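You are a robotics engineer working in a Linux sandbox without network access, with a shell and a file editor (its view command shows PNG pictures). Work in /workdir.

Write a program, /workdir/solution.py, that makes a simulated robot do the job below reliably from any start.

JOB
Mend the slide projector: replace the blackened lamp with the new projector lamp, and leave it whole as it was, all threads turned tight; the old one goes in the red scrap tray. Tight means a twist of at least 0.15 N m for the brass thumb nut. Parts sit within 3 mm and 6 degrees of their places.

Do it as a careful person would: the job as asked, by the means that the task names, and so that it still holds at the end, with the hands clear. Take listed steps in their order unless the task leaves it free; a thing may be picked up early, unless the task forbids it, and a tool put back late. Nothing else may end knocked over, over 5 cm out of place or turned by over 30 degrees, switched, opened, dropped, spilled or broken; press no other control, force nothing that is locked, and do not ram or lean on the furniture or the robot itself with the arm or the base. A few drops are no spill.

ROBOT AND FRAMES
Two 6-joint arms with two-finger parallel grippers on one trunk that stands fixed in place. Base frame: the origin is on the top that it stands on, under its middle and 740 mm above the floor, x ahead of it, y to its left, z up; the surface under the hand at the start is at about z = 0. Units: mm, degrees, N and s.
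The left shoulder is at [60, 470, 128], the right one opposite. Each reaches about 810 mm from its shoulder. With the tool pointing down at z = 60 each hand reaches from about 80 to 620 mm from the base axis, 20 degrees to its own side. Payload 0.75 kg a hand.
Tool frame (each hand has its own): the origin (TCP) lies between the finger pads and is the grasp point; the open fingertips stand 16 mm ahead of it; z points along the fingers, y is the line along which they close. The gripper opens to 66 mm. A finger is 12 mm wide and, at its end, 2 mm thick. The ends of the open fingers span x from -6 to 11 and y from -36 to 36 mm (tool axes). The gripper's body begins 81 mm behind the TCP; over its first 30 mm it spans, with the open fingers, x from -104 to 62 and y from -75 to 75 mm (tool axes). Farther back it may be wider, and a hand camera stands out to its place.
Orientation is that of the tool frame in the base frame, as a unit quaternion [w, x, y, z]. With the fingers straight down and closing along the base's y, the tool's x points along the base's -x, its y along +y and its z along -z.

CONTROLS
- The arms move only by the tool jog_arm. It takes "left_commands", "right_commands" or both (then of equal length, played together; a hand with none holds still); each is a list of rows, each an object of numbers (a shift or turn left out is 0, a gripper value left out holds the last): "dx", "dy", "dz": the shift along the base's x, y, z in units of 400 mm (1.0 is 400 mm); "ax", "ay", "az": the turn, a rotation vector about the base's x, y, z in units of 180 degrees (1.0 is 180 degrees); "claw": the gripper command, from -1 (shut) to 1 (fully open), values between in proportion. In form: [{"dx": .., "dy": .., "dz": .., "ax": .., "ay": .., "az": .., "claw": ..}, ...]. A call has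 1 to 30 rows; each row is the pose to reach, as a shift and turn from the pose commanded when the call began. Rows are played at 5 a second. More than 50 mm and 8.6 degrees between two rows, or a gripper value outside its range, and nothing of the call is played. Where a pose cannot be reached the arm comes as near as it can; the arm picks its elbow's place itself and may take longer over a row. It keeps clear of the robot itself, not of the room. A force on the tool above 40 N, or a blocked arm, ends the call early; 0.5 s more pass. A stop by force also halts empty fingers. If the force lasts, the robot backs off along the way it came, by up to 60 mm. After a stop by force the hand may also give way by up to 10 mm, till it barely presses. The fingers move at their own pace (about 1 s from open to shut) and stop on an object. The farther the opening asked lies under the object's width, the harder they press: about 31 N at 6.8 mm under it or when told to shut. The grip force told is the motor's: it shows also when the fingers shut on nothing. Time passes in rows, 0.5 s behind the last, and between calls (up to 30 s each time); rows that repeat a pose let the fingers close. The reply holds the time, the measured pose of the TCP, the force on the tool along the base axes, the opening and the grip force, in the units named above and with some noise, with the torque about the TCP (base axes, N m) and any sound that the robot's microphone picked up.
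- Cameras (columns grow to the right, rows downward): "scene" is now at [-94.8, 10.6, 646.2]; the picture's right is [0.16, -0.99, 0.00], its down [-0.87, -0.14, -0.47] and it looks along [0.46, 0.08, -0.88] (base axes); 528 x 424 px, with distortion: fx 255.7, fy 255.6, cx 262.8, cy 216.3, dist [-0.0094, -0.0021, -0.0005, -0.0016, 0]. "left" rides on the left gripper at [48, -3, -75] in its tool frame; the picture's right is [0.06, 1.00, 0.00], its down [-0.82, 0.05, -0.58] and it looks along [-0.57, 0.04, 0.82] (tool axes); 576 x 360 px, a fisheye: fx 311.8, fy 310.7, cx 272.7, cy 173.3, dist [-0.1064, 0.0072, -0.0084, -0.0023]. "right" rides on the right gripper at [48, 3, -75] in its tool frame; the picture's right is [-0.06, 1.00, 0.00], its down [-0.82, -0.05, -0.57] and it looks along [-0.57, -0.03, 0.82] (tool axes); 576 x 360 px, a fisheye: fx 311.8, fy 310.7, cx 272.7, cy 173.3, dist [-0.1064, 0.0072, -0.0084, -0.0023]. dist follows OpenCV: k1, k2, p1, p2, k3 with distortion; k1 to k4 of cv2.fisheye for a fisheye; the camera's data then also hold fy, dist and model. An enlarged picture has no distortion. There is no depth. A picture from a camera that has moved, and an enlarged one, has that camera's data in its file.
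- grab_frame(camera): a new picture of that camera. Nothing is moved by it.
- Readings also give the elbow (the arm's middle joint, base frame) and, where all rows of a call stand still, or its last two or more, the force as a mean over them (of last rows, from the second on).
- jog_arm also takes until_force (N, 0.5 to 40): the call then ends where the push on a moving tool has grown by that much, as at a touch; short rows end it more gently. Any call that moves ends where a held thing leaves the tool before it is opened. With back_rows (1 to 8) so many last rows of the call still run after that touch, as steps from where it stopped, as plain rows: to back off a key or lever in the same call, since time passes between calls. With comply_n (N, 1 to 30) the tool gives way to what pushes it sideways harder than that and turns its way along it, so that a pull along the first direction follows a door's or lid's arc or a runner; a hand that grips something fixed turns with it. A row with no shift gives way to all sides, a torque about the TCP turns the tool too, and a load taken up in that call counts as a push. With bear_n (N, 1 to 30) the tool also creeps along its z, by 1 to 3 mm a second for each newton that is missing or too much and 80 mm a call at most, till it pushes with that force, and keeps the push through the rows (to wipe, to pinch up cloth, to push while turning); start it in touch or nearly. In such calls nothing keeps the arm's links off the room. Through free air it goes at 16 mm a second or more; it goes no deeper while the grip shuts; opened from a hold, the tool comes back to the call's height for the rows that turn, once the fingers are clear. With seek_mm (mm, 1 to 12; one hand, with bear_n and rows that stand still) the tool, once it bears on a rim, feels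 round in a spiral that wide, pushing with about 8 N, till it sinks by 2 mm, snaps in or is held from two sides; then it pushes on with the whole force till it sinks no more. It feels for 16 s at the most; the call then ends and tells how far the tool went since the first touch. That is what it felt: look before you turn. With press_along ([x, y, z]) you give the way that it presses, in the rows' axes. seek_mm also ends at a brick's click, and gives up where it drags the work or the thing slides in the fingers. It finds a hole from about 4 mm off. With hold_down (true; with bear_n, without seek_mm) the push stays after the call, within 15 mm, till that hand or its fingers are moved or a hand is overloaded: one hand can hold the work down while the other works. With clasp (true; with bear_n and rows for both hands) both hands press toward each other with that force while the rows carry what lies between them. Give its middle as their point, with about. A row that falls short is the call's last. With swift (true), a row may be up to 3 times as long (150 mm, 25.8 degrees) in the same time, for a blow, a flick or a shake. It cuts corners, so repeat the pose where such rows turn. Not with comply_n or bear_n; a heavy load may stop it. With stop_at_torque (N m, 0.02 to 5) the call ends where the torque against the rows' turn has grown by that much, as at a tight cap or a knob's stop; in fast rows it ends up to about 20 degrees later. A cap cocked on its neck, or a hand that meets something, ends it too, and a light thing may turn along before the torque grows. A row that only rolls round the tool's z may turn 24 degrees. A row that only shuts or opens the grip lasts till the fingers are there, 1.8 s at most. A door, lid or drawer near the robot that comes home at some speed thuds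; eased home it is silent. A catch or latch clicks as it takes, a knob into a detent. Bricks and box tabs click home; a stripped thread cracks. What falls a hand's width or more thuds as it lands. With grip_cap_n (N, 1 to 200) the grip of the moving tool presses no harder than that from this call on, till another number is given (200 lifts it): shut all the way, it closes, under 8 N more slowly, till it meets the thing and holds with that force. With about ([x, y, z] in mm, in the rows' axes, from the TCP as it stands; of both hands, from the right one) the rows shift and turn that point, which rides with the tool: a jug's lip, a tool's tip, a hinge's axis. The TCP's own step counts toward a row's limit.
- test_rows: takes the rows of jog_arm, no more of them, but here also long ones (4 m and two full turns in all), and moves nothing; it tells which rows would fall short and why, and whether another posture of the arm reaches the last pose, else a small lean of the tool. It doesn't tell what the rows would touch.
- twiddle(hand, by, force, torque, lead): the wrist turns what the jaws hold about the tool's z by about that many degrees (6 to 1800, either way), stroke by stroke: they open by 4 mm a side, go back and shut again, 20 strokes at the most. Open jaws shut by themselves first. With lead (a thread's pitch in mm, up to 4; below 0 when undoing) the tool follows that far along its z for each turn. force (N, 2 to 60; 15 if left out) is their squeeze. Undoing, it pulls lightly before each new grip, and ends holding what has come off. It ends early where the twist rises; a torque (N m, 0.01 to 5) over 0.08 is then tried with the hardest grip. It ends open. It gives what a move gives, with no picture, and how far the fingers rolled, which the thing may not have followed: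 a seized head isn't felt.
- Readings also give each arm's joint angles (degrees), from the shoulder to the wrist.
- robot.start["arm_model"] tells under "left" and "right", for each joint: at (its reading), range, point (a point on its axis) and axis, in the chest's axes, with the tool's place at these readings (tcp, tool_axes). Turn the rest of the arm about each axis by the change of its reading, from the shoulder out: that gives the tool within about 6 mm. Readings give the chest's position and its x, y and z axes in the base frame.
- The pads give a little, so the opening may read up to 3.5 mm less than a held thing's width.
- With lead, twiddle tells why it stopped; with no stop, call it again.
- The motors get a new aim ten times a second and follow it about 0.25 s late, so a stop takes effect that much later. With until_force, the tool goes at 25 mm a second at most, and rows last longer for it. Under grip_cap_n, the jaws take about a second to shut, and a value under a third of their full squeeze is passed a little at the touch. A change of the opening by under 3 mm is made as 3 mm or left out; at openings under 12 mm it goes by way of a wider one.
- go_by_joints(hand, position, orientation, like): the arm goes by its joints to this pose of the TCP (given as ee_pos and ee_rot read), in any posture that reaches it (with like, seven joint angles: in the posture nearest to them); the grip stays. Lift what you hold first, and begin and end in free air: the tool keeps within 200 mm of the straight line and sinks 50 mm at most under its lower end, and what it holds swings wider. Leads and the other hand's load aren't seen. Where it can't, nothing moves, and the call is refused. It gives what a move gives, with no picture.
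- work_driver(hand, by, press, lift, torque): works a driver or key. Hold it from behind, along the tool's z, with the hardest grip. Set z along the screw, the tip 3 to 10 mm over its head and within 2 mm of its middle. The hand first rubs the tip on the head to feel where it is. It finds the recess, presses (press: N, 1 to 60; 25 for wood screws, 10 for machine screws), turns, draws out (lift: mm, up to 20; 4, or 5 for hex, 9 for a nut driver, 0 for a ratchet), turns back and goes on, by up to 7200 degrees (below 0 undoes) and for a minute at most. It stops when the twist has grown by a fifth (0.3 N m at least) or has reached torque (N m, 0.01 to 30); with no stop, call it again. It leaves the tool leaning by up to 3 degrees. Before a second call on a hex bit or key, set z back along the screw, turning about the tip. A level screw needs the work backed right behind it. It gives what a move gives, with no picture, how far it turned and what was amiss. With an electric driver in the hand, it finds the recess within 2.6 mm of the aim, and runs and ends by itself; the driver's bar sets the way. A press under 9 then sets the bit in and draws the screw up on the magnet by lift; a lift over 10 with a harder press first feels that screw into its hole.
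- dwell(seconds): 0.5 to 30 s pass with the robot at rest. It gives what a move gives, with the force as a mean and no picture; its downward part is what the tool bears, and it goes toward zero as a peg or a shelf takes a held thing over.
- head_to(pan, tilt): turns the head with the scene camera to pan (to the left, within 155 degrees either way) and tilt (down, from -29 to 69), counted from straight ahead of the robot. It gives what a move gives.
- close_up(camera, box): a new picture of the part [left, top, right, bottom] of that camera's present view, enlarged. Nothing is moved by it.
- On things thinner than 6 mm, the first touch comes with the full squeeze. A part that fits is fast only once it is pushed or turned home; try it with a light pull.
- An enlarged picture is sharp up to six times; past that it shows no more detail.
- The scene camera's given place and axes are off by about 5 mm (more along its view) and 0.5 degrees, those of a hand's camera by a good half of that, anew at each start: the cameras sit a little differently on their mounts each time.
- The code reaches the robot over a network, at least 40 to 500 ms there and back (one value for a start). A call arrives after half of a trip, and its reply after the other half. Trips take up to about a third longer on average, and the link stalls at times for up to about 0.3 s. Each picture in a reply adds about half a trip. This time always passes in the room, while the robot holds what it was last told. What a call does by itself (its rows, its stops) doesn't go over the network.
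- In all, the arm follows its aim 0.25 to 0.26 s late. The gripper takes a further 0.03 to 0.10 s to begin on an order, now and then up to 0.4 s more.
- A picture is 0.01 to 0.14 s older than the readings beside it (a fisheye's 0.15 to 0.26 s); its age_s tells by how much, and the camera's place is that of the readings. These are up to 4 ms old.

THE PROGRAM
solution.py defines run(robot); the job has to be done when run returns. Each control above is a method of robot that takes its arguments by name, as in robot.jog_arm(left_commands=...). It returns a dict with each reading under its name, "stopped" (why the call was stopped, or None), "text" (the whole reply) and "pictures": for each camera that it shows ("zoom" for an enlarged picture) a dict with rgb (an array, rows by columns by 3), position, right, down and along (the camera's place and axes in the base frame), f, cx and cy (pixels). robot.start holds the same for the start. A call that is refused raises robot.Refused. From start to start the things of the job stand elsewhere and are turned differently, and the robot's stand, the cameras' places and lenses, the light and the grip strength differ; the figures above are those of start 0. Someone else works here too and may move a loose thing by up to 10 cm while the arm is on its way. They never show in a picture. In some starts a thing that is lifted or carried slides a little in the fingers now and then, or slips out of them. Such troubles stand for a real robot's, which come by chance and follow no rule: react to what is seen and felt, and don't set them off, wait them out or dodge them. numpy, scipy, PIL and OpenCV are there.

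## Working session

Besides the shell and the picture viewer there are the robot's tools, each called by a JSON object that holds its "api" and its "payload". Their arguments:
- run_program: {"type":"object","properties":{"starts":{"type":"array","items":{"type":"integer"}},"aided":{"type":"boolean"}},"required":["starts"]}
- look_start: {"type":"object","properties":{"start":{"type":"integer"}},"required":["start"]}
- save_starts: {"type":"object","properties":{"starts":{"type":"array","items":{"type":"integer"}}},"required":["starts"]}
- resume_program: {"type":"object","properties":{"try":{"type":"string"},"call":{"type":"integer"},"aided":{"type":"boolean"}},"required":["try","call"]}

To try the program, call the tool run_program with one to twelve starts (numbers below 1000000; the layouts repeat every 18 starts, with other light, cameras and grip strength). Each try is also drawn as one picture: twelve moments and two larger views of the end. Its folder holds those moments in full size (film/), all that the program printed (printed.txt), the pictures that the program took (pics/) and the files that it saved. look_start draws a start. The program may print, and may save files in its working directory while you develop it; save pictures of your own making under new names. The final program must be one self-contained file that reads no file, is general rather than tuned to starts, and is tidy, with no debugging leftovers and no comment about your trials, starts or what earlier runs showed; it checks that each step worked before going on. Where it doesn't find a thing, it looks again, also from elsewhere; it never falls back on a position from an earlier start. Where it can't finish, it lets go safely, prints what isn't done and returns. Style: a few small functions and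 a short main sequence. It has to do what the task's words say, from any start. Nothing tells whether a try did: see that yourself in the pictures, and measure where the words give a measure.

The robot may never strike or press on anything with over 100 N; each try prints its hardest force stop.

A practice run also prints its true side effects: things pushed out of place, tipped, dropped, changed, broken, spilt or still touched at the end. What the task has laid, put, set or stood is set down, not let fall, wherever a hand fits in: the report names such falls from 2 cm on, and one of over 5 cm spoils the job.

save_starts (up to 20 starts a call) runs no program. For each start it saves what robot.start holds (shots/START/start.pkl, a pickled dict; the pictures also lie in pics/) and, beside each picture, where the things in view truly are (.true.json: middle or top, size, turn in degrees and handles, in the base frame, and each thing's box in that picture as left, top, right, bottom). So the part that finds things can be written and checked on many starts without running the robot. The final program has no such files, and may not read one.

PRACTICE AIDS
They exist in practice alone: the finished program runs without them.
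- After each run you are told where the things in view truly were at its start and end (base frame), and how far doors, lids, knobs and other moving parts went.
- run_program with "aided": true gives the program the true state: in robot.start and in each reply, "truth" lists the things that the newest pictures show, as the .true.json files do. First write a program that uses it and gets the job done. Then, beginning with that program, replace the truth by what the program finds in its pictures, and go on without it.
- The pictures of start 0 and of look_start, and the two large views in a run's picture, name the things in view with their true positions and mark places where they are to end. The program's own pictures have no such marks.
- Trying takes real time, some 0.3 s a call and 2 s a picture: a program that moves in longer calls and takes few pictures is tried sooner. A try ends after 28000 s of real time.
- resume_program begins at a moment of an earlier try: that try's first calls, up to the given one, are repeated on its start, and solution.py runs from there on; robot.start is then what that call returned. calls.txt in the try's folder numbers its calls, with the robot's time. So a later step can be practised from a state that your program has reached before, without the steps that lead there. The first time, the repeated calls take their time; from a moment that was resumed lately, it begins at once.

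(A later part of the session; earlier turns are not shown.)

```bash
cd /workdir && ls -la | head -80 && cp final_057.py solution.py && wc -l src/*.py final_057.py
```

```text
total 808
drwxr-xr-x  18 agent agent   4096 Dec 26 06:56 .
drwxr-xr-x  22 root  root    4096 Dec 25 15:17 ..
-rw-r--r--   1 agent agent   2136 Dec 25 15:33 batool.py
-rwxr-xr-x   1 agent agent    125 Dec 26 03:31 cl.sh
-rw-r--r--   1 agent agent   2752 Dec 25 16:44 dev.py
-rw-r--r--   1 agent agent  17060 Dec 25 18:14 e1.py
-rw-r--r--   1 agent agent   3366 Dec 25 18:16 e2.py
-rw-r--r--   1 agent agent    175 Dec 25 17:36 ed.py
-rw-r--r--   1 agent agent   6221 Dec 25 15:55 exp_common.py
-rw-r--r--   1 agent agent   3875 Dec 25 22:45 fake.py
-rw-r--r--   1 agent agent   2116 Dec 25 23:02 fake2.py
-rw-r--r--   1 agent agent   2284 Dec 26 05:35 fake3.py
-rw-r--r--   1 agent agent  96983 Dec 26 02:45 final_048.py
-rw-r--r--   1 agent agent 101794 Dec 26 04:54 final_056.py
-rw-r--r--   1 agent agent 102426 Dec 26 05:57 final_057.py
-rw-r--r--   1 agent agent    727 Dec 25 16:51 fits.py
-rwxr-xr-x   1 agent agent    178 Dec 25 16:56 lg.sh
-rw-r--r--   1 agent agent    851 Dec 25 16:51 mk.py
-rwxr-xr-x   1 agent agent    171 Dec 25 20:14 mkdrop.sh
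-rwxr-xr-x   1 agent agent     77 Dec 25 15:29 mkexp.sh
-rw-r--r--   1 agent agent    245 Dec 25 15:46 mkres.py
-rwxr-xr-x   1 agent agent    175 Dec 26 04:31 mktop.sh
-rw-r--r--   1 agent agent    911 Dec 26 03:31 mont.py
-rw-r--r--   1 agent agent    749 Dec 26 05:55 o1.txt
-rw-r--r--   1 agent agent    811 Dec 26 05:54 o2.txt
-rw-r--r--   1 agent agent   1609 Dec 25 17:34 off.py
drwxr-xr-x   4 agent agent   4096 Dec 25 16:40 old
drwxr-xr-x   2 agent agent   4096 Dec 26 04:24 pics
-rw-r--r--   1 agent agent    227 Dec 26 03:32 probe.py
drwxr-xr-x 185 agent agent  12288 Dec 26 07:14 runs
-rw-r--r--   1 agent agent   1139 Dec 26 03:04 sheet.py
drwxr-xr-x  81 agent agent   4096 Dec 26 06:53 shots
-rw-r--r--   1 agent agent   1005 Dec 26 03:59 slides.py
-rw-r--r--   1 agent agent 167928 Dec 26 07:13 solution.py
drwxr-xr-x   2 agent agent   4096 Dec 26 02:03 src
drwxr-xr-x   2 agent agent   4096 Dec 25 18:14 src_024
drwxr-xr-x   2 agent agent   4096 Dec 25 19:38 src_029
drwxr-xr-x   2 agent agent   4096 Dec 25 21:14 src_034
drwxr-xr-x   2 agent agent   4096 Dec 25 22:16 src_038
drwxr-xr-x   2 agent agent   4096 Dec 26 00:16 src_041
drwxr-xr-x   2 agent agent   4096 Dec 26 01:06 src_042
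drwxr-xr-x   2 agent agent   4096 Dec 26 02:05 src_046
drwxr-xr-x   2 agent agent   4096 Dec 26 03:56 src_049
drwxr-xr-x   2 agent agent   4096 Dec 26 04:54 src_056
drwxr-xr-x   2 agent agent   4096 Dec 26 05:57 src_057
drwxr-xr-x   3 agent agent   4096 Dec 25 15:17 start0
-rwxr-xr-x   1 agent agent   1053 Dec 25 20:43 sum.sh
-rw-r--r--   1 agent agent   1205 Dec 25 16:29 t1.py
-rw-r--r--   1 agent agent    771 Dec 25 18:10 t10.py
-rw-r--r--   1 agent agent    729 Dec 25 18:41 t11.py
-rw-r--r--   1 agent agent   1007 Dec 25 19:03 t12.py
-rw-r--r--   1 agent agent    837 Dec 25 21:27 t13.py
-rw-r--r--   1 agent agent   1667 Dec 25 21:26 t14.py
-rw-r--r--   1 agent agent   1142 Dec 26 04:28 t15.py
-rw-r--r--   1 agent agent    481 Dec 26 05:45 t16.py
-rw-r--r--   1 agent agent    846 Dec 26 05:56 t17.py
-rw-r--r--   1 agent agent   1687 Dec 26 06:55 t18.py
-rw-r--r--   1 agent agent    548 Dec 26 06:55 t19.py
-rw-r--r--   1 agent agent    179 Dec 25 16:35 t2.py
-rw-r--r--   1 agent agent    586 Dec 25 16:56 t3.py
-rw-r--r--   1 agent agent    224 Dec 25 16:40 t4.py
-rw-r--r--   1 agent agent    258 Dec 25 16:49 t5.py
-rw-r--r--   1 agent agent    576 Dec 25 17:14 t6.py
-rw-r--r--   1 agent agent   1055 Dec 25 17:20 t7.py
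-rw-r--r--   1 agent agent    631 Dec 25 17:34 t8.py
-rw-r--r--   1 agent agent   1140 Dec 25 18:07 t9.py
-rwxr-xr-x   1 agent agent    728 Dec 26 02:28 tw.sh
-rw-r--r--   1 agent agent   2147 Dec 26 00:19 unused.py
-rw-r--r--   1 agent agent    151 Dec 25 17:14 x1.py
-rw-r--r--   1 agent agent    351 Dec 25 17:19 x2.py
-rw-r--r--   1 agent agent   1034 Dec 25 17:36 x3.py
-rw-r--r--   1 agent agent   1439 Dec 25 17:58 x4.py
-rw-r--r--   1 agent agent   1759 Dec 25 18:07 x5.py
-rw-r--r--   1 agent agent    944 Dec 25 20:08 x6.py
-rw-r--r--   1 agent agent   2079 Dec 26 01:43 xdrop.py
-rw-r--r--   1 agent agent   1300 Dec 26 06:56 xledge.py
-rw-r--r--   1 agent agent   1226 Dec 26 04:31 xtop.py
-rw-r--r--   1 agent agent   2225 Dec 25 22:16 xw.py
   162 src/a_geom.py
   310 src/b_fit.py
    65 src/c_kin.py
   223 src/d_shapes.py
   335 src/e_arm.py
   254 src/f_bench.py
   207 src/g_moves.py
   569 src/h_handle.py
   137 src/i_main.py
  2254 final_057.py
  4516 total
```

```bash
cd /workdir && cat src/f_bench.py
```

```text
# ---------------------------------------------------------------- the bench: seeing

CELL, CORNER = 10., np.array([-400., -800.])        # the map of the table
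TALL = 280.                                         # height taken for anything large that is not known
SURE = 0.65                                         # share of its outline by which a thing counts as seen


class Bench:
    """The table with its things, the robot's eyes and arms, and what is known of them."""

    def __init__(self, robot):
        self.belief = Belief(left=Arm.spread, right=Arm.spread, head=Head.spread, projector=np.array([30, 30, 10]))
        self.robot, self.head = robot, Head(robot, self.belief)
        self.arms = [Arm(robot, side, self.belief) for side in ('left', 'right')]
        self.projector, self.tray, self.board = make_projector(), make_tray(), make_board()
        self.nuts = [make_nut(-38), make_nut(38)]
        self.hood, self.baffle, self.chimney = make_hood(), make_baffle(), make_chimney()
        self.old, self.new = make_lamp('old lamp', 'dark'), make_lamp('new lamp', 'blue')
        parts = [*self.nuts, self.hood, self.baffle, self.chimney, self.old]
        for part in parts:
            part.on, part.T = self.projector, part.seat
        self.things = [self.projector, *parts, self.new, self.tray, self.board]
        self.stand = [(POLE, np.eye(4))] + [(FOOT, pose(arm.chain.shoulder)) for arm in self.arms]
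        self.main = self.arms[0]            # the arm that works at the projector
        self.bare = self.to_wall = None     # maps of the table
        self.reserved = []                  # room that is kept free when parts are set down

    def known(self):
        return [t for t in self.things if (t.on if isinstance(t.on, Thing) else t).T is not None]

    def other(self, arm):
        return self.arms[arm is self.arms[0]]

    def shown_on(self, thing):
        """The parts on a thing, but for those under the hood."""
        return [t for t in ([*self.nuts, self.hood] if self.hood.on is thing else self.things) if t.on is thing]

    def robot_in(self, view, eye):
        """The robot's own pieces, as that eye sees them."""
        shapes = self.stand + [s for arm in self.arms for s in arm.shapes()[:2 if arm is eye else 5]]
        return [(shape.pieces, inv(view.T) @ T) for shape, T in shapes]

    def scene(self, view, eye, without=()):
        return [(t.pieces, inv(view.T) @ t.now()) for t in self.known() if t not in without] + self.robot_in(view, eye)

    def fit(self, view, eye, loose, camera=np.full(6, 1e-3), slides=0):
        """Fit the camera and things, loose = {thing: (frame, spread)}, each about its frame; the first thing leads.

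        slides: the reach, in mm, of a search beforehand. Returns the fit, how well it went, and the things' poses."""
        things, frames = list(loose), [frame for frame, _ in loose.values()]
        before, rest = [inv(frame) @ t.now() for t, frame in zip(things, frames)], self.scene(view, eye, things)
        spread, used = np.concatenate([camera] + [s for _, s in loose.values()]), range(len(things))
        middle, camera_loose = apply(inv(view.T), things[0].middle()), camera[3] > 0.1
        px = view.f[0] / norm(middle)

        def poses(x):
            return [frame @ nudge(v) @ T for frame, v, T in zip(frames, x[6:].reshape(-1, 6), before)]

        def scene(x):
            fixed, free = inv(view.T), inv(view.T @ nudge(x[:6]))
            return [(t.pieces, (fixed if t.on is eye else free) @ T) for t, T in zip(things, poses(x))] + rest

        def slid(x, most):
            for turn in shifts(view, scene(x), used, int(np.clip(slides * px, 8, 130)), most):
                way = frames[0][:3, :3].T @ view.T[:3, :3] @ (rot(turn).T @ middle - middle)
                yield x + np.r_[np.zeros(3), turn * camera_loose, way * (not camera_loose), np.zeros(len(x) - 9)]

        steps, best = (max(2.2 * px, 8), max(1.4 * px, 6), 5, 3, 2, 1.5, 1.5), (-1, None)
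        for i, x in enumerate(first_guesses(spread, slid if slides else None)):
            fit = Fit(view, scene, spread, used, x, steps)
            best = max(best, (fit.share(px=max(1.2, 0.35 * px)), fit), key=lambda b: b[0])
            if best[0] > 0.85 - 0.03 * i:
                break
        return best[1], best[0], poses(best[1].x)

    def play_of(self, thing, eye, doubt):
        """The frame about which a thing may be off, and by how much."""
        if thing.on is eye:
            swivel = 1 if thing in self.nuts else doubt + 4
            return eye.now() @ pose(TIPS), np.array([doubt + 1.5, 0.5, doubt + 1.5, 1, swivel, 1.5])
        if isinstance(thing.on, Arm):
            return pose(thing.middle()), np.array([doubt, doubt, doubt, 1.5, 1.5, 1.5])
        tilt = 1.5 if thing.on is None and thing.upright() else 4
        return pose(thing.middle()), np.array([doubt, doubt, min(doubt, 4), tilt, tilt, 1 + doubt / 2])

    def look(self, eye, thing, doubt=3., view=None):
        """Measure a thing that is within about `doubt` mm of where it is thought to be. Returns how well it is seen."""
        view = view or eye.picture(thing.middle(), norm(thing.size) / 2 + 4 + 1.5 * doubt)
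        loose = {t: self.play_of(thing, eye, doubt) for t in [thing] + self.shown_on(thing)}
        _, share, poses = self.fit(view, eye, loose, slides=2.5 * doubt * (doubt > 2))
        if share < SURE + 0.1 and doubt < 5:
            return self.look(eye, thing, 7.)
        if share > SURE:
            thing.put_at(poses[0], thing.on)
        return share

    def sight(self, eye, part=None, doubt=1.5, radius=75):
        """Measure the eye against the projector, and with it the thing in its hand and the given part."""
        projector, shown = self.projector, self.hood if self.hood.on is eye else part
        view = eye.picture(shown.middle() if shown else apply(projector.now(), (20, 0, 115)),
                           radius + 2 * doubt + 25 * (self.hood.on is eye))
        loose = {projector: (projector.now(), np.full(6, 1e-3))}
        for t in self.known():
            if t is part or t.on is eye:
                loose[t] = self.play_of(t, eye, 1.5 if t.on is eye else 3.)
            elif t in self.shown_on(projector):
                loose[t] = t.now(), np.array([0.4, 0.4, 0.3, 0.15, 0.15, 0.4])
        fit, share, poses = self.fit(view, eye, loose, np.repeat([1.6, 0.45], 3) * doubt, 4 * doubt * (doubt > 2))
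        if share < (0.7 if doubt < 8 else 0.6):
            if doubt > 8:
                lose(projector)
            if eye.held:
                self.look(eye, eye.held, 7.)
            return self.sight(eye, part, 9., radius + 20)
        for k, (t, T) in enumerate(zip(loose, poses)):
            if (t is part or t.on is eye) and fit.share(k, 2) > 0.6:
                t.put_at(T, t.on)
            elif t is part:
                lose(t)
        self.belief.loosen('projector', np.array([0.15, 0.15, 0.05]) * (100 if doubt > 8 else 1))
        self.belief.loosen(eye.side, 0.03 * (np.arange(len(eye.spread)) < 6))
        self.learn_from(eye, view, fit)

    def learn_from(self, eye, view, fit):
        """Share out between the eye and the projector's place how far the camera was off in a fit."""
        place = self.projector.now()
        seen = inv(view.T @ nudge(fit.x[:6])) @ place

        def miss(x, p):
            d = seen @ inv(place @ flat(p[0], p[1], 0, p[2])) @ view.pose(x)
            return np.r_[d[:3, 3], rotvec(d)]

        self.learn((eye.side, 'projector'), miss, fit.cov[:6, :6] + np.diag([0.15] * 3 + [0.04] * 3) ** 2)

    def learn(self, names, miss, noise):
        self.belief.learn(names, miss, noise)
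        x, y, yaw = self.belief['projector']
        self.projector.T = self.projector.T @ flat(x, y, 0, yaw)
        self.belief.x[self.belief.part['projector']] = 0

    def sight_fingers(self, arm):
        """Measure the camera against its own fingers."""
        def scene(x):
            tool = inv(arm.camera() @ nudge(x[:6]))
            return [(FINGERS[s].exact, tool @ pose((0, s * (arm.width + x[6]) / 2, 0))) for s in FINGERS]

        view, mount, tips = arm.picture(arm.now()[:3, 3], 38), arm.belief[arm.side][30:], apply(inv(arm.camera()), TIPS)
        turns = shifts(view, scene(np.zeros(7)), (0, 1), 70, 3)
        fits = [Fit(view, scene, [4] * 3 + [0.3] * 3 + [0.5], (0, 1), np.r_[tips - rot(turn).T @ tips, np.zeros(4)],
                    (14, 10, 7, 5, 3, 2, 2)) for turn in turns]
        fit = max(fits, key=lambda f: f.share(px=2))
        if fit.share(px=2) > 0.8:
            noise = fit.cov[:6, :6] + np.diag([0.3] * 3 + [0.1] * 3) ** 2
            self.learn((arm.side,), lambda x: x[30:] - mount - fit.x[:6], noise)

    def may_be_at(self, thing, near, level, point):
        """Whether a point is within reach, or near a given one, and a thing can lie there on that level."""
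        large = [self.projector, self.hood] + [self.board, self.tray] * (thing.period > 0)
        shapes = [(t, t.now()) for t in self.known() if t in large and thing not in (t, t.on)]
        within = norm(point) < 750 if near is None else norm((point - near)[:2]) < 170
        over, under = self.clearance(np.array([[*point[:2], level + z] for z in (7, -3)]), shapes)
        return within and over > 5 and (level == 0 or under < 0)

    def ledges(self):
        """The levels over the table that a small thing may have fallen on: the hood's top and the projector's base."""
        return [self.hood.now()[2, 3] + 128, 34]

    def in_view(self, view, eye, thing):
        """How many mm of a thing's edges a picture shows."""
        T = inv(view.T) @ thing.now()
        points = outline(view, [(thing.pieces, T)] + self.scene(view, eye, [thing]), [0], 5)
        return 5 * len(points) * norm(apply(T, thing.centre)) / view.f[0]

    def spot(self, eye, thing, near=None, view=None, level=0):
        """Find a thing on the table, or on a ledge, by its colours, and make sure of it by its edges."""
        view, was = view or eye.wide(), (thing.on, thing.T)
        beneath = [self.projector, self.hood] if level else [self.board, self.tray]
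        others = self.scene(view, eye, [t for t in self.things if thing in (t, t.on)] + beneath)
        drawn = [(thing.pieces, np.eye(4))] + [(t.pieces, t.T) for t in self.shown_on(thing)]
        found, close, at, best = [], None, None, 0
        likely = partial(self.may_be_at, thing, near, level)
        for T in guesses(view, thing, drawn, others, level, likely):
            thing.on, thing.T = None, T
            elsewhere = close is None or norm(thing.middle() - at) > 25
            if best > 0.7 and elsewhere or best > 0.85 and len(thing.rests) == 1:
                continue
            if elsewhere:
                at = thing.middle()
                close = eye.picture(at, norm(thing.size) / 2 + 25)
            share = self.look(eye, thing, 8., close)
            length = self.in_view(close, eye, thing)
            if share > SURE and length > 1.2 * norm(thing.size) and likely(thing.middle()):
                found, best = found + [((share - 0.5) * length, thing.T)], max(best, share)
        if not found:
            thing.on, thing.T = was
            return False
        _, T = max(found, key=lambda f: f[0])
        if thing.period == 180 and was[1] is not None and was[0] is None:
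            T = min(T, T @ spin(2, 180), key=lambda T: norm(gap(was[1], T)[3:]))
        thing.T = flat(*T[:2, 3], 0, bearing(T[:, 0])) if thing is self.projector else T
        self.belief.loosen('projector', np.array([4, 4, 1.5]) * (thing is self.projector))
        return True

    # -- room

    def map_table(self, view):
        """For each cell of the table: how far to the edge of the bare table, and to something large and unknown."""
        cells = np.moveaxis(np.mgrid[:120, :160], 0, -1) * CELL + CORNER
        q = apply(inv(view.T), np.dstack([cells, np.zeros(cells.shape[:2])]))
        uv = view.pixels(q)
        u, v = np.clip(uv, 0, (view.w - 1, view.h - 1)).round().astype(int).transpose(2, 0, 1)
        covered = cv2.dilate(paint(view, self.scene(view, self.head)), np.ones((9, 9)))
        seen = view.inside(uv) & (q[..., 2] > 0.5 * np.linalg.norm(q, axis=2)) & (covered[v, u] == 0)
        bare = seen & (cv2.medianBlur(tinted(view, table_hue(view), 'table'), 5)[v, u] > 0.15)
        bare = ndimage.binary_opening(bare | ~seen, iterations=3) & bare
        other = ~bare[tuple(ndimage.distance_transform_edt(~seen, return_distances=False, return_indices=True))]
        label, _ = ndimage.label(ndimage.binary_opening(other, iterations=2, border_value=1))
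        large = (label > 0) & (np.bincount(label.ravel())[label] > 500)
        self.bare, self.to_wall = (CELL * ndimage.distance_transform_edt(m) for m in (bare, ~large))

    @staticmethod
    def on_map(values, pts):
        return ndimage.map_coordinates(values, ((np.atleast_2d(pts)[:, :2] - CORNER) / CELL).T, order=1, mode='nearest')

    def clearance(self, pts, shapes, walls=True):
        """How far each point is from these shapes and, where walls is true, from what is large and unknown."""
        far = np.full(len(pts), 99.)
        if self.to_wall is not None:
            to_wall = np.hypot(np.maximum(self.on_map(self.to_wall, pts) - CELL, 0), np.maximum(pts[:, 2] - TALL, 0))
            far = np.where(walls, to_wall, far)
        for shape, T in shapes:
            far = np.minimum(far, shape.distance(apply(inv(T), pts)))
        return far

    def obstacles(self, arm, skip=()):
        return [(t, t.now()) for t in self.known() if t.on is not arm and t not in skip] + self.stand

    def room(self, *what):
        return float(self.rooms(*what).min())

    def rooms(self, arm, qs, width=None, skip=(), other=None):
        """The room, beyond a margin, that the arm has at each of these sets of joint angles.

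        Things in skip don't count; other: the other arm's shapes, if it is to be elsewhere by then."""
        own, margins = arm.shapes(np.atleast_2d(qs), width), [1.5, 1.5, 7, 12, 13]
        if arm.held and arm.held not in skip:
            own, margins = own + [(arm.held, own[2][1] @ arm.held.T)], margins + [4]
        pts = np.hstack([apply(T, shape.skin) for shape, T in own])
        margin = np.broadcast_to(np.repeat(margins, [len(shape.skin) for shape, _ in own]), pts.shape[:2])
        shapes = self.obstacles(arm, skip) + (self.other(arm).shapes() if other is None else other)
        far = self.clearance(pts.reshape(-1, 3), shapes, margin.ravel() < 13).reshape(margin.shape)
        return (np.minimum(far, pts[..., 2]) - margin).min(1)
```

```bash
cd /workdir && cat src/h_handle.py
```

```text
# ---------------------------------------------------------------- taking and putting

GAP = 14        # how much wider than a thing the jaws open
CLEAR = 186     # the height at which a part is clear of the projector's posts


def turned(holds, angles):
    """The holds on a round thing, turned about its axis."""
    return [Hold(spin(2, a) @ hold.T, hold.width) for hold in holds for a in angles]


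def by_top(thing):
    """Whether a thing is held along its axis."""
    return thing.T[2, 2] < -0.8


def by_foot(thing):
    """Whether a held thing has its top turned away from the hand."""
    return thing.T[2, 2] > 0.8


def top_is_free(lamp):
    """Whether a lamp is held low enough for the other hand to take it by its top."""
    return apply(inv(lamp.T), TIPS)[2] <= 49


def centre(thing, hold):
    """Allow for the shut jaws having brought a thing into their middle and square to their faces."""
    off = gap(pose(TIPS), thing.T @ hold.T @ pose(TIPS))
    thing.T = pose(TIPS) @ nudge(off * (1, 0, 1, 0, 1, 0)) @ pose(-TIPS) @ inv(hold.T)


def square(thing):
    """Count a held round thing's turn anew, so that it is held as by the first of its holds."""
    if not thing.period:
        tool, hold = inv(thing.T), (thing.holds if by_top(thing) else thing.side_holds)[0].T
        axis = 1 if by_top(thing) else 2
        thing.T = thing.T @ spin(2, bearing(tool[:, axis]) - bearing(hold[:, axis]))


def check_hold(bench, arm):
    """Measure the thing in the hand. If it has swivelled between the fingers, the step has to be planned anew."""
    thing, was = arm.held, arm.held.T
    if bench.look(arm, thing, 1.) > SURE:
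        return
    view, seen = arm.picture(apply(arm.now(), TIPS), 0.8 * norm(thing.size)), [(SURE, was)]
    for angle in range(-120, 121, 20):
        thing.T = pose(TIPS) @ spin(1, angle) @ pose(-TIPS) @ was
        seen.append((bench.look(arm, thing, 7., view) - 0.08 * (angle != 0), thing.T))
    _, thing.T = max(seen, key=lambda s: s[0])
    if thing.T[:3, 2] @ was[:3, 2] < 0.97:
        square(thing)
        raise Trouble('the %s has turned in the fingers' % thing.name)


def best_hold(bench, arm, thing, holds, lift, at=None, other=None):
    """The first hold with room, and the postures at it and 26 and 60 mm before it."""
    def rate(hold):
        tool = (thing.now() if at is None else at) @ hold.T
        if arm.postures([tool, raised(tool, lift)]) is not None:
            return rate_path(bench, arm, [backed(tool, d) for d in (0, 26, 60)], hold.width + GAP, [thing], other)
    return choose(holds, rate, 'take the ' + thing.name, 0 if thing.on or thing.upright() else 4)


def suited(thing, holds, turns):
    """Holds on a round thing on the table: at all these turns if it stands, from above if it lies."""
    if thing.period or thing.on:
        return holds
    up = thing.now()[2]
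    return turned(holds, turns if abs(up[2]) > 0.8 else bearing(-up) + np.array([0, 10, -10]))


def usual_holds(thing):
    return suited(thing, thing.holds if thing.upright() else thing.side_holds, (0, 45, -45))


def odd_holds(thing):
    return suited(thing, thing.odd_holds, range(0, 360, 30))


def measure(bench, arm, thing, doubt):
    """Tells whether the hand's camera sees the thing about where it is thought to be."""
    if thing.on is bench.projector:
        bench.sight(arm, thing)
        return True
    if thing is bench.new and bench.board.T is not None and norm(bench.board.middle() - thing.middle()) < 90:
        bench.look(arm, bench.board, doubt)
    return bench.look(arm, thing, doubt) > SURE


def approach(bench, arm, thing, holds_for, lift):
    """Come up to a thing, looking at it on the way. Returns the hold to take it by."""
    far = 2
    for _ in range(6):
        hold, qs = best_hold(bench, arm, thing, holds_for(thing), lift)
        before = thing.now()
        arm.jaws(hold.width + GAP)
        reach(bench, arm, backed(before @ hold.T, (0, 26, 60)[far]), qs[far])
        if not measure(bench, arm, thing, 7. if far == 2 else 2.):
            if thing.on is not None:
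                raise Trouble('the %s is not to be seen' % thing.name)
            find(bench, thing, arm)
            far = 2
        elif far == 1 and norm(thing.middle() - apply(before, thing.centre)) < 5:
            arm.settle(backed(thing.now() @ hold.T, 26), 1.)
            return hold
        else:
            far = 1 if norm(thing.middle() - apply(before, thing.centre)) < 25 else 2
    raise Trouble('the %s does not keep still' % thing.name)


def scoop(arm, plate, hold):
    """Slide a finger under a plate that lies on its handle; in the rising jaws it tips up into line with them."""
    tool, tips = plate.now() @ hold.T, hold.T @ pose(TIPS)
    arm.settle(pose(-22 * unit(tool[:3, 2] * (1, 1, 0))) @ tool, 1.)
    arm.go(tool, 4)
    arm.jaws(0, grip_cap_n=plate.squeeze)
    arm.go(raised(tool, 50), 4)
    arm.grasp(plate, 1.5)
    plate.T = pose(TIPS) @ inv(moved(tips, np.r_[0, 0, 0.75 - tips[2, 3], 40 * unit(np.cross(UP, tips[:3, 2]))]))


def grip(bench, arm, thing, holds_for, lift):
    hold = approach(bench, arm, thing, holds_for, lift)
    if thing is bench.baffle and not thing.upright():
        return scoop(arm, thing, hold)
    tool = thing.now() @ hold.T
    short = arm.feel(tool, tool[:3, 2], 4, step=9)
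    if short > 7:
        raise Trouble('the fingers met something at the ' + thing.name)
    if short > 2 or arm.push > 15:
        arm.go(backed(tool, short + 1))
    else:
        arm.settle(tool, 1., tries=2)
    arm.grasp(thing, hold.width)
    centre(thing, hold)
    square(thing)


def pick(bench, arm, thing, holds_for=usual_holds):
    lift = CLEAR - thing.seat[2, 3] if thing.on is bench.projector else 30
    grip(bench, arm, thing, holds_for, lift)
    place, depth = thing.now(), apply(thing.T, thing.centre)[2]
    lift_out(bench, arm, lift)
    if apply(thing.T, thing.centre)[2] > depth + 6 and apply(place, thing.corners)[:, 2].min() < 15:
        put(bench, arm, [place])
        raise Trouble('the %s slid in the fingers' % thing.name)


def lift_out(bench, arm, lift):
    tool = arm.now()
    arm.go(raised(tool, 9), 3)
    arm.settle(raised(tool, 9), 1., tries=3)
    arm.go(raised(tool, lift), 8)
    if arm.now()[2, 3] < tool[2, 3] + lift - 8:
        raise Trouble('the %s does not come free' % arm.held.name)
    check_hold(bench, arm)


def let_go(arm, onto):
    thing = arm.release(onto)
    arm.jaws(arm.span + GAP)
    arm.go(backed(arm.now(), 40), 12)
    return thing


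def best_place(bench, arm, thing, in_hand, places):
    """The first place with room, and the postures at it and over it."""
    def rate(place):
        tool = place @ inv(in_hand)
        down = rate_path(bench, arm, [tool, raised(tool, 45)], skip=[thing], width=arm.span if arm.held else 32)
        if down and down[0] > -4:
            away = rate_path(bench, arm, [tool, backed(tool, 60)], (arm.span if arm.held else 32) + GAP, [thing])
            return away and (min(down[0], away[0]), down[1])
    return choose(places, rate, 'put the %s down' % thing.name)


def put(bench, arm, places, beyond=16):
    """Set what the arm holds down at the first of the places that has room."""
    thing = arm.held
    place, qs = best_place(bench, arm, thing, thing.T, places)
    swing(bench, arm, qs[-1])
    check_hold(bench, arm)
    tool = place @ inv(thing.T)
    arm.go(raised(tool, 14), 10)
    arm.adapt()
    arm.feel(tool, -UP, 3, beyond)
    arm.go(raised(arm.now(), -0.5))
    let_go(arm, None)
    thing.T = thing.settled(thing.T)


def check(bench, arm, thing, doubt):
    """Measure a thing on the table; search for it if it is not about where it should be."""
    if bench.look(arm, thing, doubt) < SURE:
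        find(bench, thing, arm)


def look_over(bench, arm, thing):
    rest(bench, bench.other(arm))
    peer(bench, arm, thing.middle(), 230)
    check(bench, arm, thing, 8.)


def touching(thing, T):
    """That pose, raised or lowered till the thing touches the level 0."""
    return raised(T, -apply(T, thing.corners)[:, 2].min())


def leaning(lamp, in_hand, lean, turn):
    """The pose of a lamp that touches the level 0, its top raised by that angle and the jaws level."""
    return touching(lamp, spin(1, 90 - lean) @ spin(2, turn - bearing(in_hand[1])))


def laid(bench, thing):
    """How a held thing can be left on the table."""
    if thing in (bench.old, bench.new) and (by_top(thing) or by_foot(thing)):
        ways = [leaning(thing, thing.T, 33 if by_top(thing) else -33, turn) for turn in (90, 270)]
        return max(ways, key=lambda T: (T @ inv(thing.T))[2, :3] @ (0.3, 0, -1))
    if thing is bench.baffle and thing.T[2, 2] > -0.5:
        return touching(thing, spin(1, 32) @ spin(2, -bearing(thing.T[2])))
    return thing.rests[0 if thing.T[2, 2] < -0.5 or thing is bench.hood else -1]


def next_arm(bench, thing):
    """The arm that should take a thing from the table."""
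    if thing is bench.old:
        return nearest_arm(bench, bench.tray.middle())
    return bench.other(bench.main) if thing is bench.new else bench.main


def takeable(bench, thing, place):
    """Whether the next arm could take a held thing in a usual way if it were left at that place."""
    arm, in_hand = thing.on, thing.T
    arm.held, thing.on, thing.T = None, None, thing.settled(place)
    able = can_take(bench, next_arm(bench, thing), thing)
    arm.held, thing.on, thing.T = thing, arm, in_hand
    return able


def bare_spots(bench, near, arms, radius, shapes):
    """Bare points of the table for a thing of that radius, best first: near, easy for the arms, far from the shapes."""
    cells = np.argwhere(bench.bare[::2, ::2] > radius + 8) * 2 * CELL + CORNER
    out = np.array([np.linalg.norm(cells - arm.chain.shoulder[:2], axis=1) for arm in arms])
    awkward = np.maximum(out.max(0) - 440, 0) + np.maximum(240 - out[0], 0)
    crowded = np.maximum(radius + 60 - bench.clearance(np.c_[cells, np.full(len(cells), 5)], shapes), 0)
    cost = np.linalg.norm(cells - near[:2], axis=1) + 3 * awkward + 4 * crowded
    return cells[np.argsort(cost)][np.sort(cost) < 900]


def parking(bench, arm, shared):
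    """Free poses on the table for the held thing: near the projector or, if shared, where both arms reach it."""
    thing, lie, shapes = arm.held, laid(bench, arm.held), bench.obstacles(arm) + bench.reserved
    near, arms = (np.array([300, 0]), (arm, *bench.arms)) if shared else (bench.projector.now()[:3, 3], (arm,))
    yaw = bearing(thing.now()[:, 1]) - 90 - bearing(thing.middle() - arm.chain.shoulder) if lie[2, 2] > 0.9 else 90
    well_held = not shared and can_fit(bench, arm)
    for spot in bare_spots(bench, near, arms, np.sort(thing.size)[1] / 2, shapes):
        for turn in (0, 45, -45, 90, -90, 135, -135, 180):
            place = thing.resting(spot, yaw + turn + bearing(spot - arm.chain.shoulder[:2]), lie)
            room = bench.clearance(apply(place, thing.skin), shapes).min()
            if room < 8:
                break
            if room > 22 and (well_held or takeable(bench, thing, place)):
                yield place


def park(bench, arm, shared=False):
    thing = arm.held
    put(bench, arm, parking(bench, arm, shared))
    check(bench, arm, thing, 4.)


def meeting(bench, giver, holds):
    """Where a held thing can be passed on: its pose, the giver's posture and the taker's holds, or None."""
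    thing, taker = giver.held, bench.other(giver)
    top, side = np.array([0, 180, 90, -90, 45, -45, 135, -135]) - 70, (0, 25, -25)
    upper, turns, holds = (giver, top, turned(holds, side)) if by_top(thing) else (taker, side, turned(holds, top))

    def rate(at):
        for turn in turns:
            tool = at @ spin(2, turn) @ inv(thing.T)
            mine = rate_path(bench, giver, [backed(tool, 40), tool], other=[])
            if mine and mine[0] > 10:
                with suppress(Trouble):
                    hold, qs = best_hold(bench, taker, thing, holds, 0, at, giver.shapes(mine[1][-1]))
                    theirs = taker.shapes(qs[0], hold.width)
                    return bench.room(giver, mine[1], giver.span + GAP, [thing], theirs), mine[1]

    spots = [np.array(p, float) for p in product((260, 330, 190), (0, 70, -70), (290, 340))]
    poses = [flat(*p, bearing(upper.chain.shoulder - p)) @ spin(1, lean) @ pose(-50 * UP)
             for lean in (45, 30, 60) for p in spots]
    with suppress(Trouble):
        at, qs = choose(poses, rate, 'pass the %s on' % thing.name)
        return at, qs[-1], holds


def hand_over(bench, giver, holds):
    """Pass a round thing on; one arm holds it by its top, the other by its side. Tells whether there was a way."""
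    thing, taker = giver.held, bench.other(giver)
    rest(bench, taker)
    plan = meeting(bench, giver, holds)
    if plan is None:
        return False
    at, q, holds = plan
    swing(bench, giver, q)
    check_hold(bench, giver)
    thing.T = thing.T @ spin(2, bearing((inv(thing.now()) @ at)[:, 0]))
    grip(bench, taker, thing, lambda _: holds, 0)
    giver.held = None
    giver.jaws(giver.span + GAP)
    giver.go(backed(giver.now(), 45), 12)
    rest(bench, giver)
    check_hold(bench, taker)
    return True


def can_take(bench, arm, thing, holds_for=usual_holds):
    with suppress(Trouble):
        return best_hold(bench, arm, thing, holds_for(thing), 30, other=[])


def pick_up(bench, thing):
    """Take a thing from the table with the next arm, else with the other. If neither can, look at it again."""
    arm = next_arm(bench, thing)
    for holds_for, taker in product((usual_holds, odd_holds), (arm, bench.other(arm))):
        if can_take(bench, taker, thing, holds_for):
            rest(bench, bench.other(taker))
            return pick(bench, taker, thing, holds_for)
    look_over(bench, nearest_arm(bench, thing.middle()), thing)


def fetch(bench, thing):
    """Get a thing into the main arm's hand, ready to be fitted. The lamp is passed on; others are stood up first."""
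    main, helper = bench.main, bench.other(bench.main)
    for _ in range(12):
        if thing.on is main and can_fit(bench, main):
            return
        if thing.on is None:
            pick_up(bench, thing)
        elif thing is not bench.new:
            park(bench, thing.on, shared=thing.on is helper)
        elif thing.on is main or not top_is_free(thing) or not hand_over(bench, helper, thing.holds[:1]):
            park(bench, thing.on, shared=True)
    raise Trouble('the %s does not get into the hand' % thing.name)


LEANS = (25, 33, 41)


def tray_places(bench, lamp, in_hand, leans):
    """Poses of a lamp that leans on the tray's floor at one of these angles."""
    for lean, yaw, turn in product(leans, sorted(range(0, 360, 15), key=lambda a: abs(wrap(a, 180))), (90, 270)):
        yield bench.tray.now() @ spin(2, yaw) @ pose((-40, 0, 3)) @ leaning(lamp, in_hand, lean, turn)


def reserve(bench):
    """Keep the room free that the hands will need at the tray and at the new lamp."""
    main, lamp, in_hand = bench.main, bench.old, inv(bench.old.holds[0].T)
    plans = [(arm, can_take(bench, arm, bench.new)) for arm in bench.arms]
    with suppress(Trouble):
        plans.append((main, best_place(bench, main, lamp, in_hand, tray_places(bench, lamp, in_hand, LEANS))))
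    bench.reserved = [shape for arm, plan in plans if plan for q in plan[1][[0, -1]] for shape in arm.shapes(q)[:4]]


def scrap(bench, arm):
    """Lay the held lamp in the tray, leaning if it is held by its top, and look where it comes to rest."""
    lamp, tray = arm.held, bench.tray
    look_over(bench, arm, tray)
    put(bench, arm, tray_places(bench, lamp, lamp.T, LEANS if by_top(lamp) else (0,)), 6)
    look_over(bench, arm, tray)
    check(bench, arm, lamp, 14.)


def in_tray(bench, thing):
    return thing.on is None and np.all(np.abs(apply(inv(bench.tray.now()), thing.middle())) < (55, 40, 40))


# ---------------------------------------------------------------- fitting parts

def seat_pose(bench, part, turn, height=0.):
    """The tool's pose when the part in its hand is so high over its seat."""
    return raised(bench.projector.now(), height) @ part.seat @ spin(2, turn) @ inv(part.T)


def work_in(bench, arm, goal):
    """Feel down to goal; if the held part catches, slide it about under a light push. Tells whether it got there."""
    short = arm.feel(goal, -UP, 3.5, 2, 3)
    for angle in (0, 180, 90, 270, 45, 225, 135, 315):
        if short < 1.5:
            break
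        arm.go(pose(3 * (bench.projector.now() @ spin(2, angle))[:3, 0]) @ raised(goal, short - 3.5), 1.2)
        short = arm.now()[2, 3] - goal[2, 3]
    return short < 1.5


def best_turn(bench, arm, holds):
    """The first of these holds' turns at which the held part can go down on its seat, and the postures for that."""
    def rate(turn):
        heights = np.linspace(0, CLEAR - part.seat[2, 3], 3)
        return rate_path(bench, arm, [seat_pose(bench, part, turn, h) for h in heights], skip=[part])

    part = arm.held
    turns = [0] if part.period else [bearing(hold.T[:, 1]) - bearing(part.T[1]) for hold in holds[:4]]
    return choose(turns, rate, 'fit the ' + part.name)


def can_fit(bench, arm):
    """Whether the held part can go on its seat as it is held. A nut has to be in line with the wrist."""
    if by_top(arm.held) and (arm.held not in bench.nuts or arm.held.T[2, 2] < -0.98):
        with suppress(Trouble):
            return best_turn(bench, arm, arm.held.holds)


def lower_in(bench, arm, holds):
    """Bring the held part over its seat, and down through all that it must fit. Returns its turn."""
    part = arm.held
    turn, qs = best_turn(bench, arm, holds)
    swing(bench, arm, qs[-1])
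    check_hold(bench, arm)
    for mouth in part.mouths:
        for _ in range(3):
            arm.go(seat_pose(bench, part, turn, mouth + 6), 6)
            arm.adapt()
            bench.sight(arm)
            arm.settle(seat_pose(bench, part, turn, mouth + 3), 0.7, part.T[:3, 3])
            if work_in(bench, arm, seat_pose(bench, part, turn, mouth - 4)):
                break
        else:
            raise Trouble('the %s does not go in' % part.name)
    return turn


def snap_in(arm):
    for _ in range(12):
        if arm.snapped:
            return
        arm.press(2.5)
    raise Trouble('the lamp does not snap in')


def seat(bench, arm):
    """Set the held part on its seat and let it go."""
    part = arm.held
    turn = lower_in(bench, arm, part.holds)
    arm.go(seat_pose(bench, part, turn, 5), 5)
    if part is bench.hood:
        work_in(bench, arm, seat_pose(bench, part, turn, 0.5))
    arm.feel(seat_pose(bench, part, turn), -UP, 4, 6)
    if part is bench.new:
        snap_in(arm)
    arm.go(raised(arm.now(), -0.5))
    let_go(arm, bench.projector)
    if part is bench.new:
        part.T = part.seat


def misfit(bench, arm, part):
    """By the camera: how far a part is off its seat, in mm and degrees."""
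    bench.sight(arm, part)
    off = gap(part.seat, part.T)
    far = (apply(part.T, part.centre) - apply(part.seat, part.centre)) * (0.6, 0.6, 0.3 if part is bench.new else 1)
    return norm(far), norm(off[3:] * (1, 1, part.period > 0))


# ---------------------------------------------------------------- thumb nuts

NUT_GAP = 33        # the jaws' opening over a nut; the hood's handle is near
TIGHT = 0.15        # N m


def strokes(bench, arm, nut):
    """The ends of the widest turn that the wrist has room for over a nut, as turns of the nut's hold."""
    def rate(hold):
        q = arm.posture(bench.projector.now() @ nut.seat @ hold.T)
        return None if q is None else (0, q)

    hold, q = choose(nut.holds, rate, 'turn a nut')
    angles = np.arange(-160, 161, 10)
    rooms = bench.rooms(arm, [np.r_[q[:5], a] for a in angles], NUT_GAP, [nut, bench.hood])
    label, _ = ndimage.label(rooms > np.clip(rooms.max() - 2, -5, 0))
    run = angles[label == 1 + np.argmax(np.bincount(label, minlength=2)[1:])]
    if len(run) < 7:
        raise Trouble('there is no room to turn a nut')
    return [Hold(hold.T @ spin(2, q[5] - a), hold.width) for a in run[[0, -1]]], float(run[-1] - run[0])


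def onto_nut(bench, arm, nut, hold):
    """Bring the open jaws down round a nut that is on its post."""
    arm.jaws(NUT_GAP)
    above = backed(nut.now() @ hold.T, 30)
    reach(bench, arm, above, arm.posture(above))
    bench.sight(arm, nut)
    nut.T = raised(nut.seat, max(nut.T[2, 3] - nut.seat[2, 3], 0))
    tool = nut.now() @ hold.T
    arm.settle(backed(tool, 22), 1.)
    if arm.feel(tool, -UP, 4, step=8) > 3:
        raise Trouble('the fingers met something at a nut')


def spin_nut(arm, nut, by, **options):
    """Shut the jaws on a nut and turn it, following its thread of 1 mm. Tells whether a twist stopped the turn."""
    start = arm.q[5]
    stopped = arm.roll(by, by / 360, 0, **options)
    if arm.width < 15:
        lose(nut)
    nut.T = raised(nut.seat, max(nut.T[2, 3] - nut.seat[2, 3] + (arm.q[5] - start) / 360, 0))
    return stopped


def unscrew(bench, arm, nut):
    """Undo a nut stroke by stroke, till it follows a light pull."""
    (hold, _), sweep = strokes(bench, arm, nut)
    onto_nut(bench, arm, nut, hold)
    for _ in range(int(14 * 360 / sweep)):
        arm.settle(nut.now() @ hold.T, 1., (0, 0, 0), 3)
        spin_nut(arm, nut, -sweep, grip_cap_n=nut.squeeze)
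        if nut.T[2, 3] > nut.seat[2, 3] + 6:
            tool, aim = arm.now(), arm.aim
            arm.go(raised(tool, 4))
            if arm.now()[2, 3] > tool[2, 3] + 2:
                nut.T = raised(nut.T, arm.now()[2, 3] - tool[2, 3])
                arm.grasp(nut, hold.width)
                square(nut)
                return lift_out(bench, arm, 25)
            arm.rows([gap(arm.aim, aim)])
        arm.roll(sweep, 0, NUT_GAP)
    raise Trouble('a thumb nut does not come off')


def screw_on(bench, arm, nut):
    """Set a nut on its post, run it down with a light grip, and tighten it."""
    (_, hold), sweep = strokes(bench, arm, nut)
    if nut.on is arm:
        turn = lower_in(bench, arm, [hold])
        arm.feel(seat_pose(bench, nut, turn), -UP, 2, 0, 1.5)
        arm.release(bench.projector)
    else:
        onto_nut(bench, arm, nut, hold)
    start, down, twists = arm.q[5], False, np.zeros(0)
    for _ in range(int(14 * 360 / sweep) + 6):
        if down:
            twists = np.r_[twists, tighten(arm, min(sweep, 90))]
            if twists[-1] > 1.75 * TIGHT or np.sum(twists > 1.2 * TIGHT) > 2:
                return arm.go(backed(arm.now(), 35), 12)
            down = twists[-1] > 0.6 * TIGHT
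        else:
            down = spin_nut(arm, nut, sweep, grip_cap_n=12, stop_at_torque=0.06)
        arm.roll(arm.q[5] - start, 0, NUT_GAP)
        arm.settle(nut.now() @ hold.T, 1., (0, 0, 0), 3)
    raise Trouble('a thumb nut does not get tight')


def tighten(arm, most):
    """With the hardest grip, turn on till the nut is well tight or the fingers slip.

    Returns the twist, less the wrist's friction."""
    step = 5
    idle = np.mean([arm.twist(step) for _ in range(3)])
    arm.jaws(0, grip_cap_n=200)
    arm.jaws(0)
    felt, start = [0, 0], arm.now()
    for _ in range(int(most / step) - 3):
        felt.append(arm.twist(step) - idle)
        if np.mean(felt[-3:]) > 1.85 * TIGHT or norm(gap(start, arm.now())[:2]) > 3:
            break
    arm.jaws(NUT_GAP)
    return np.convolve(felt, np.ones(3) / 3).max()
```

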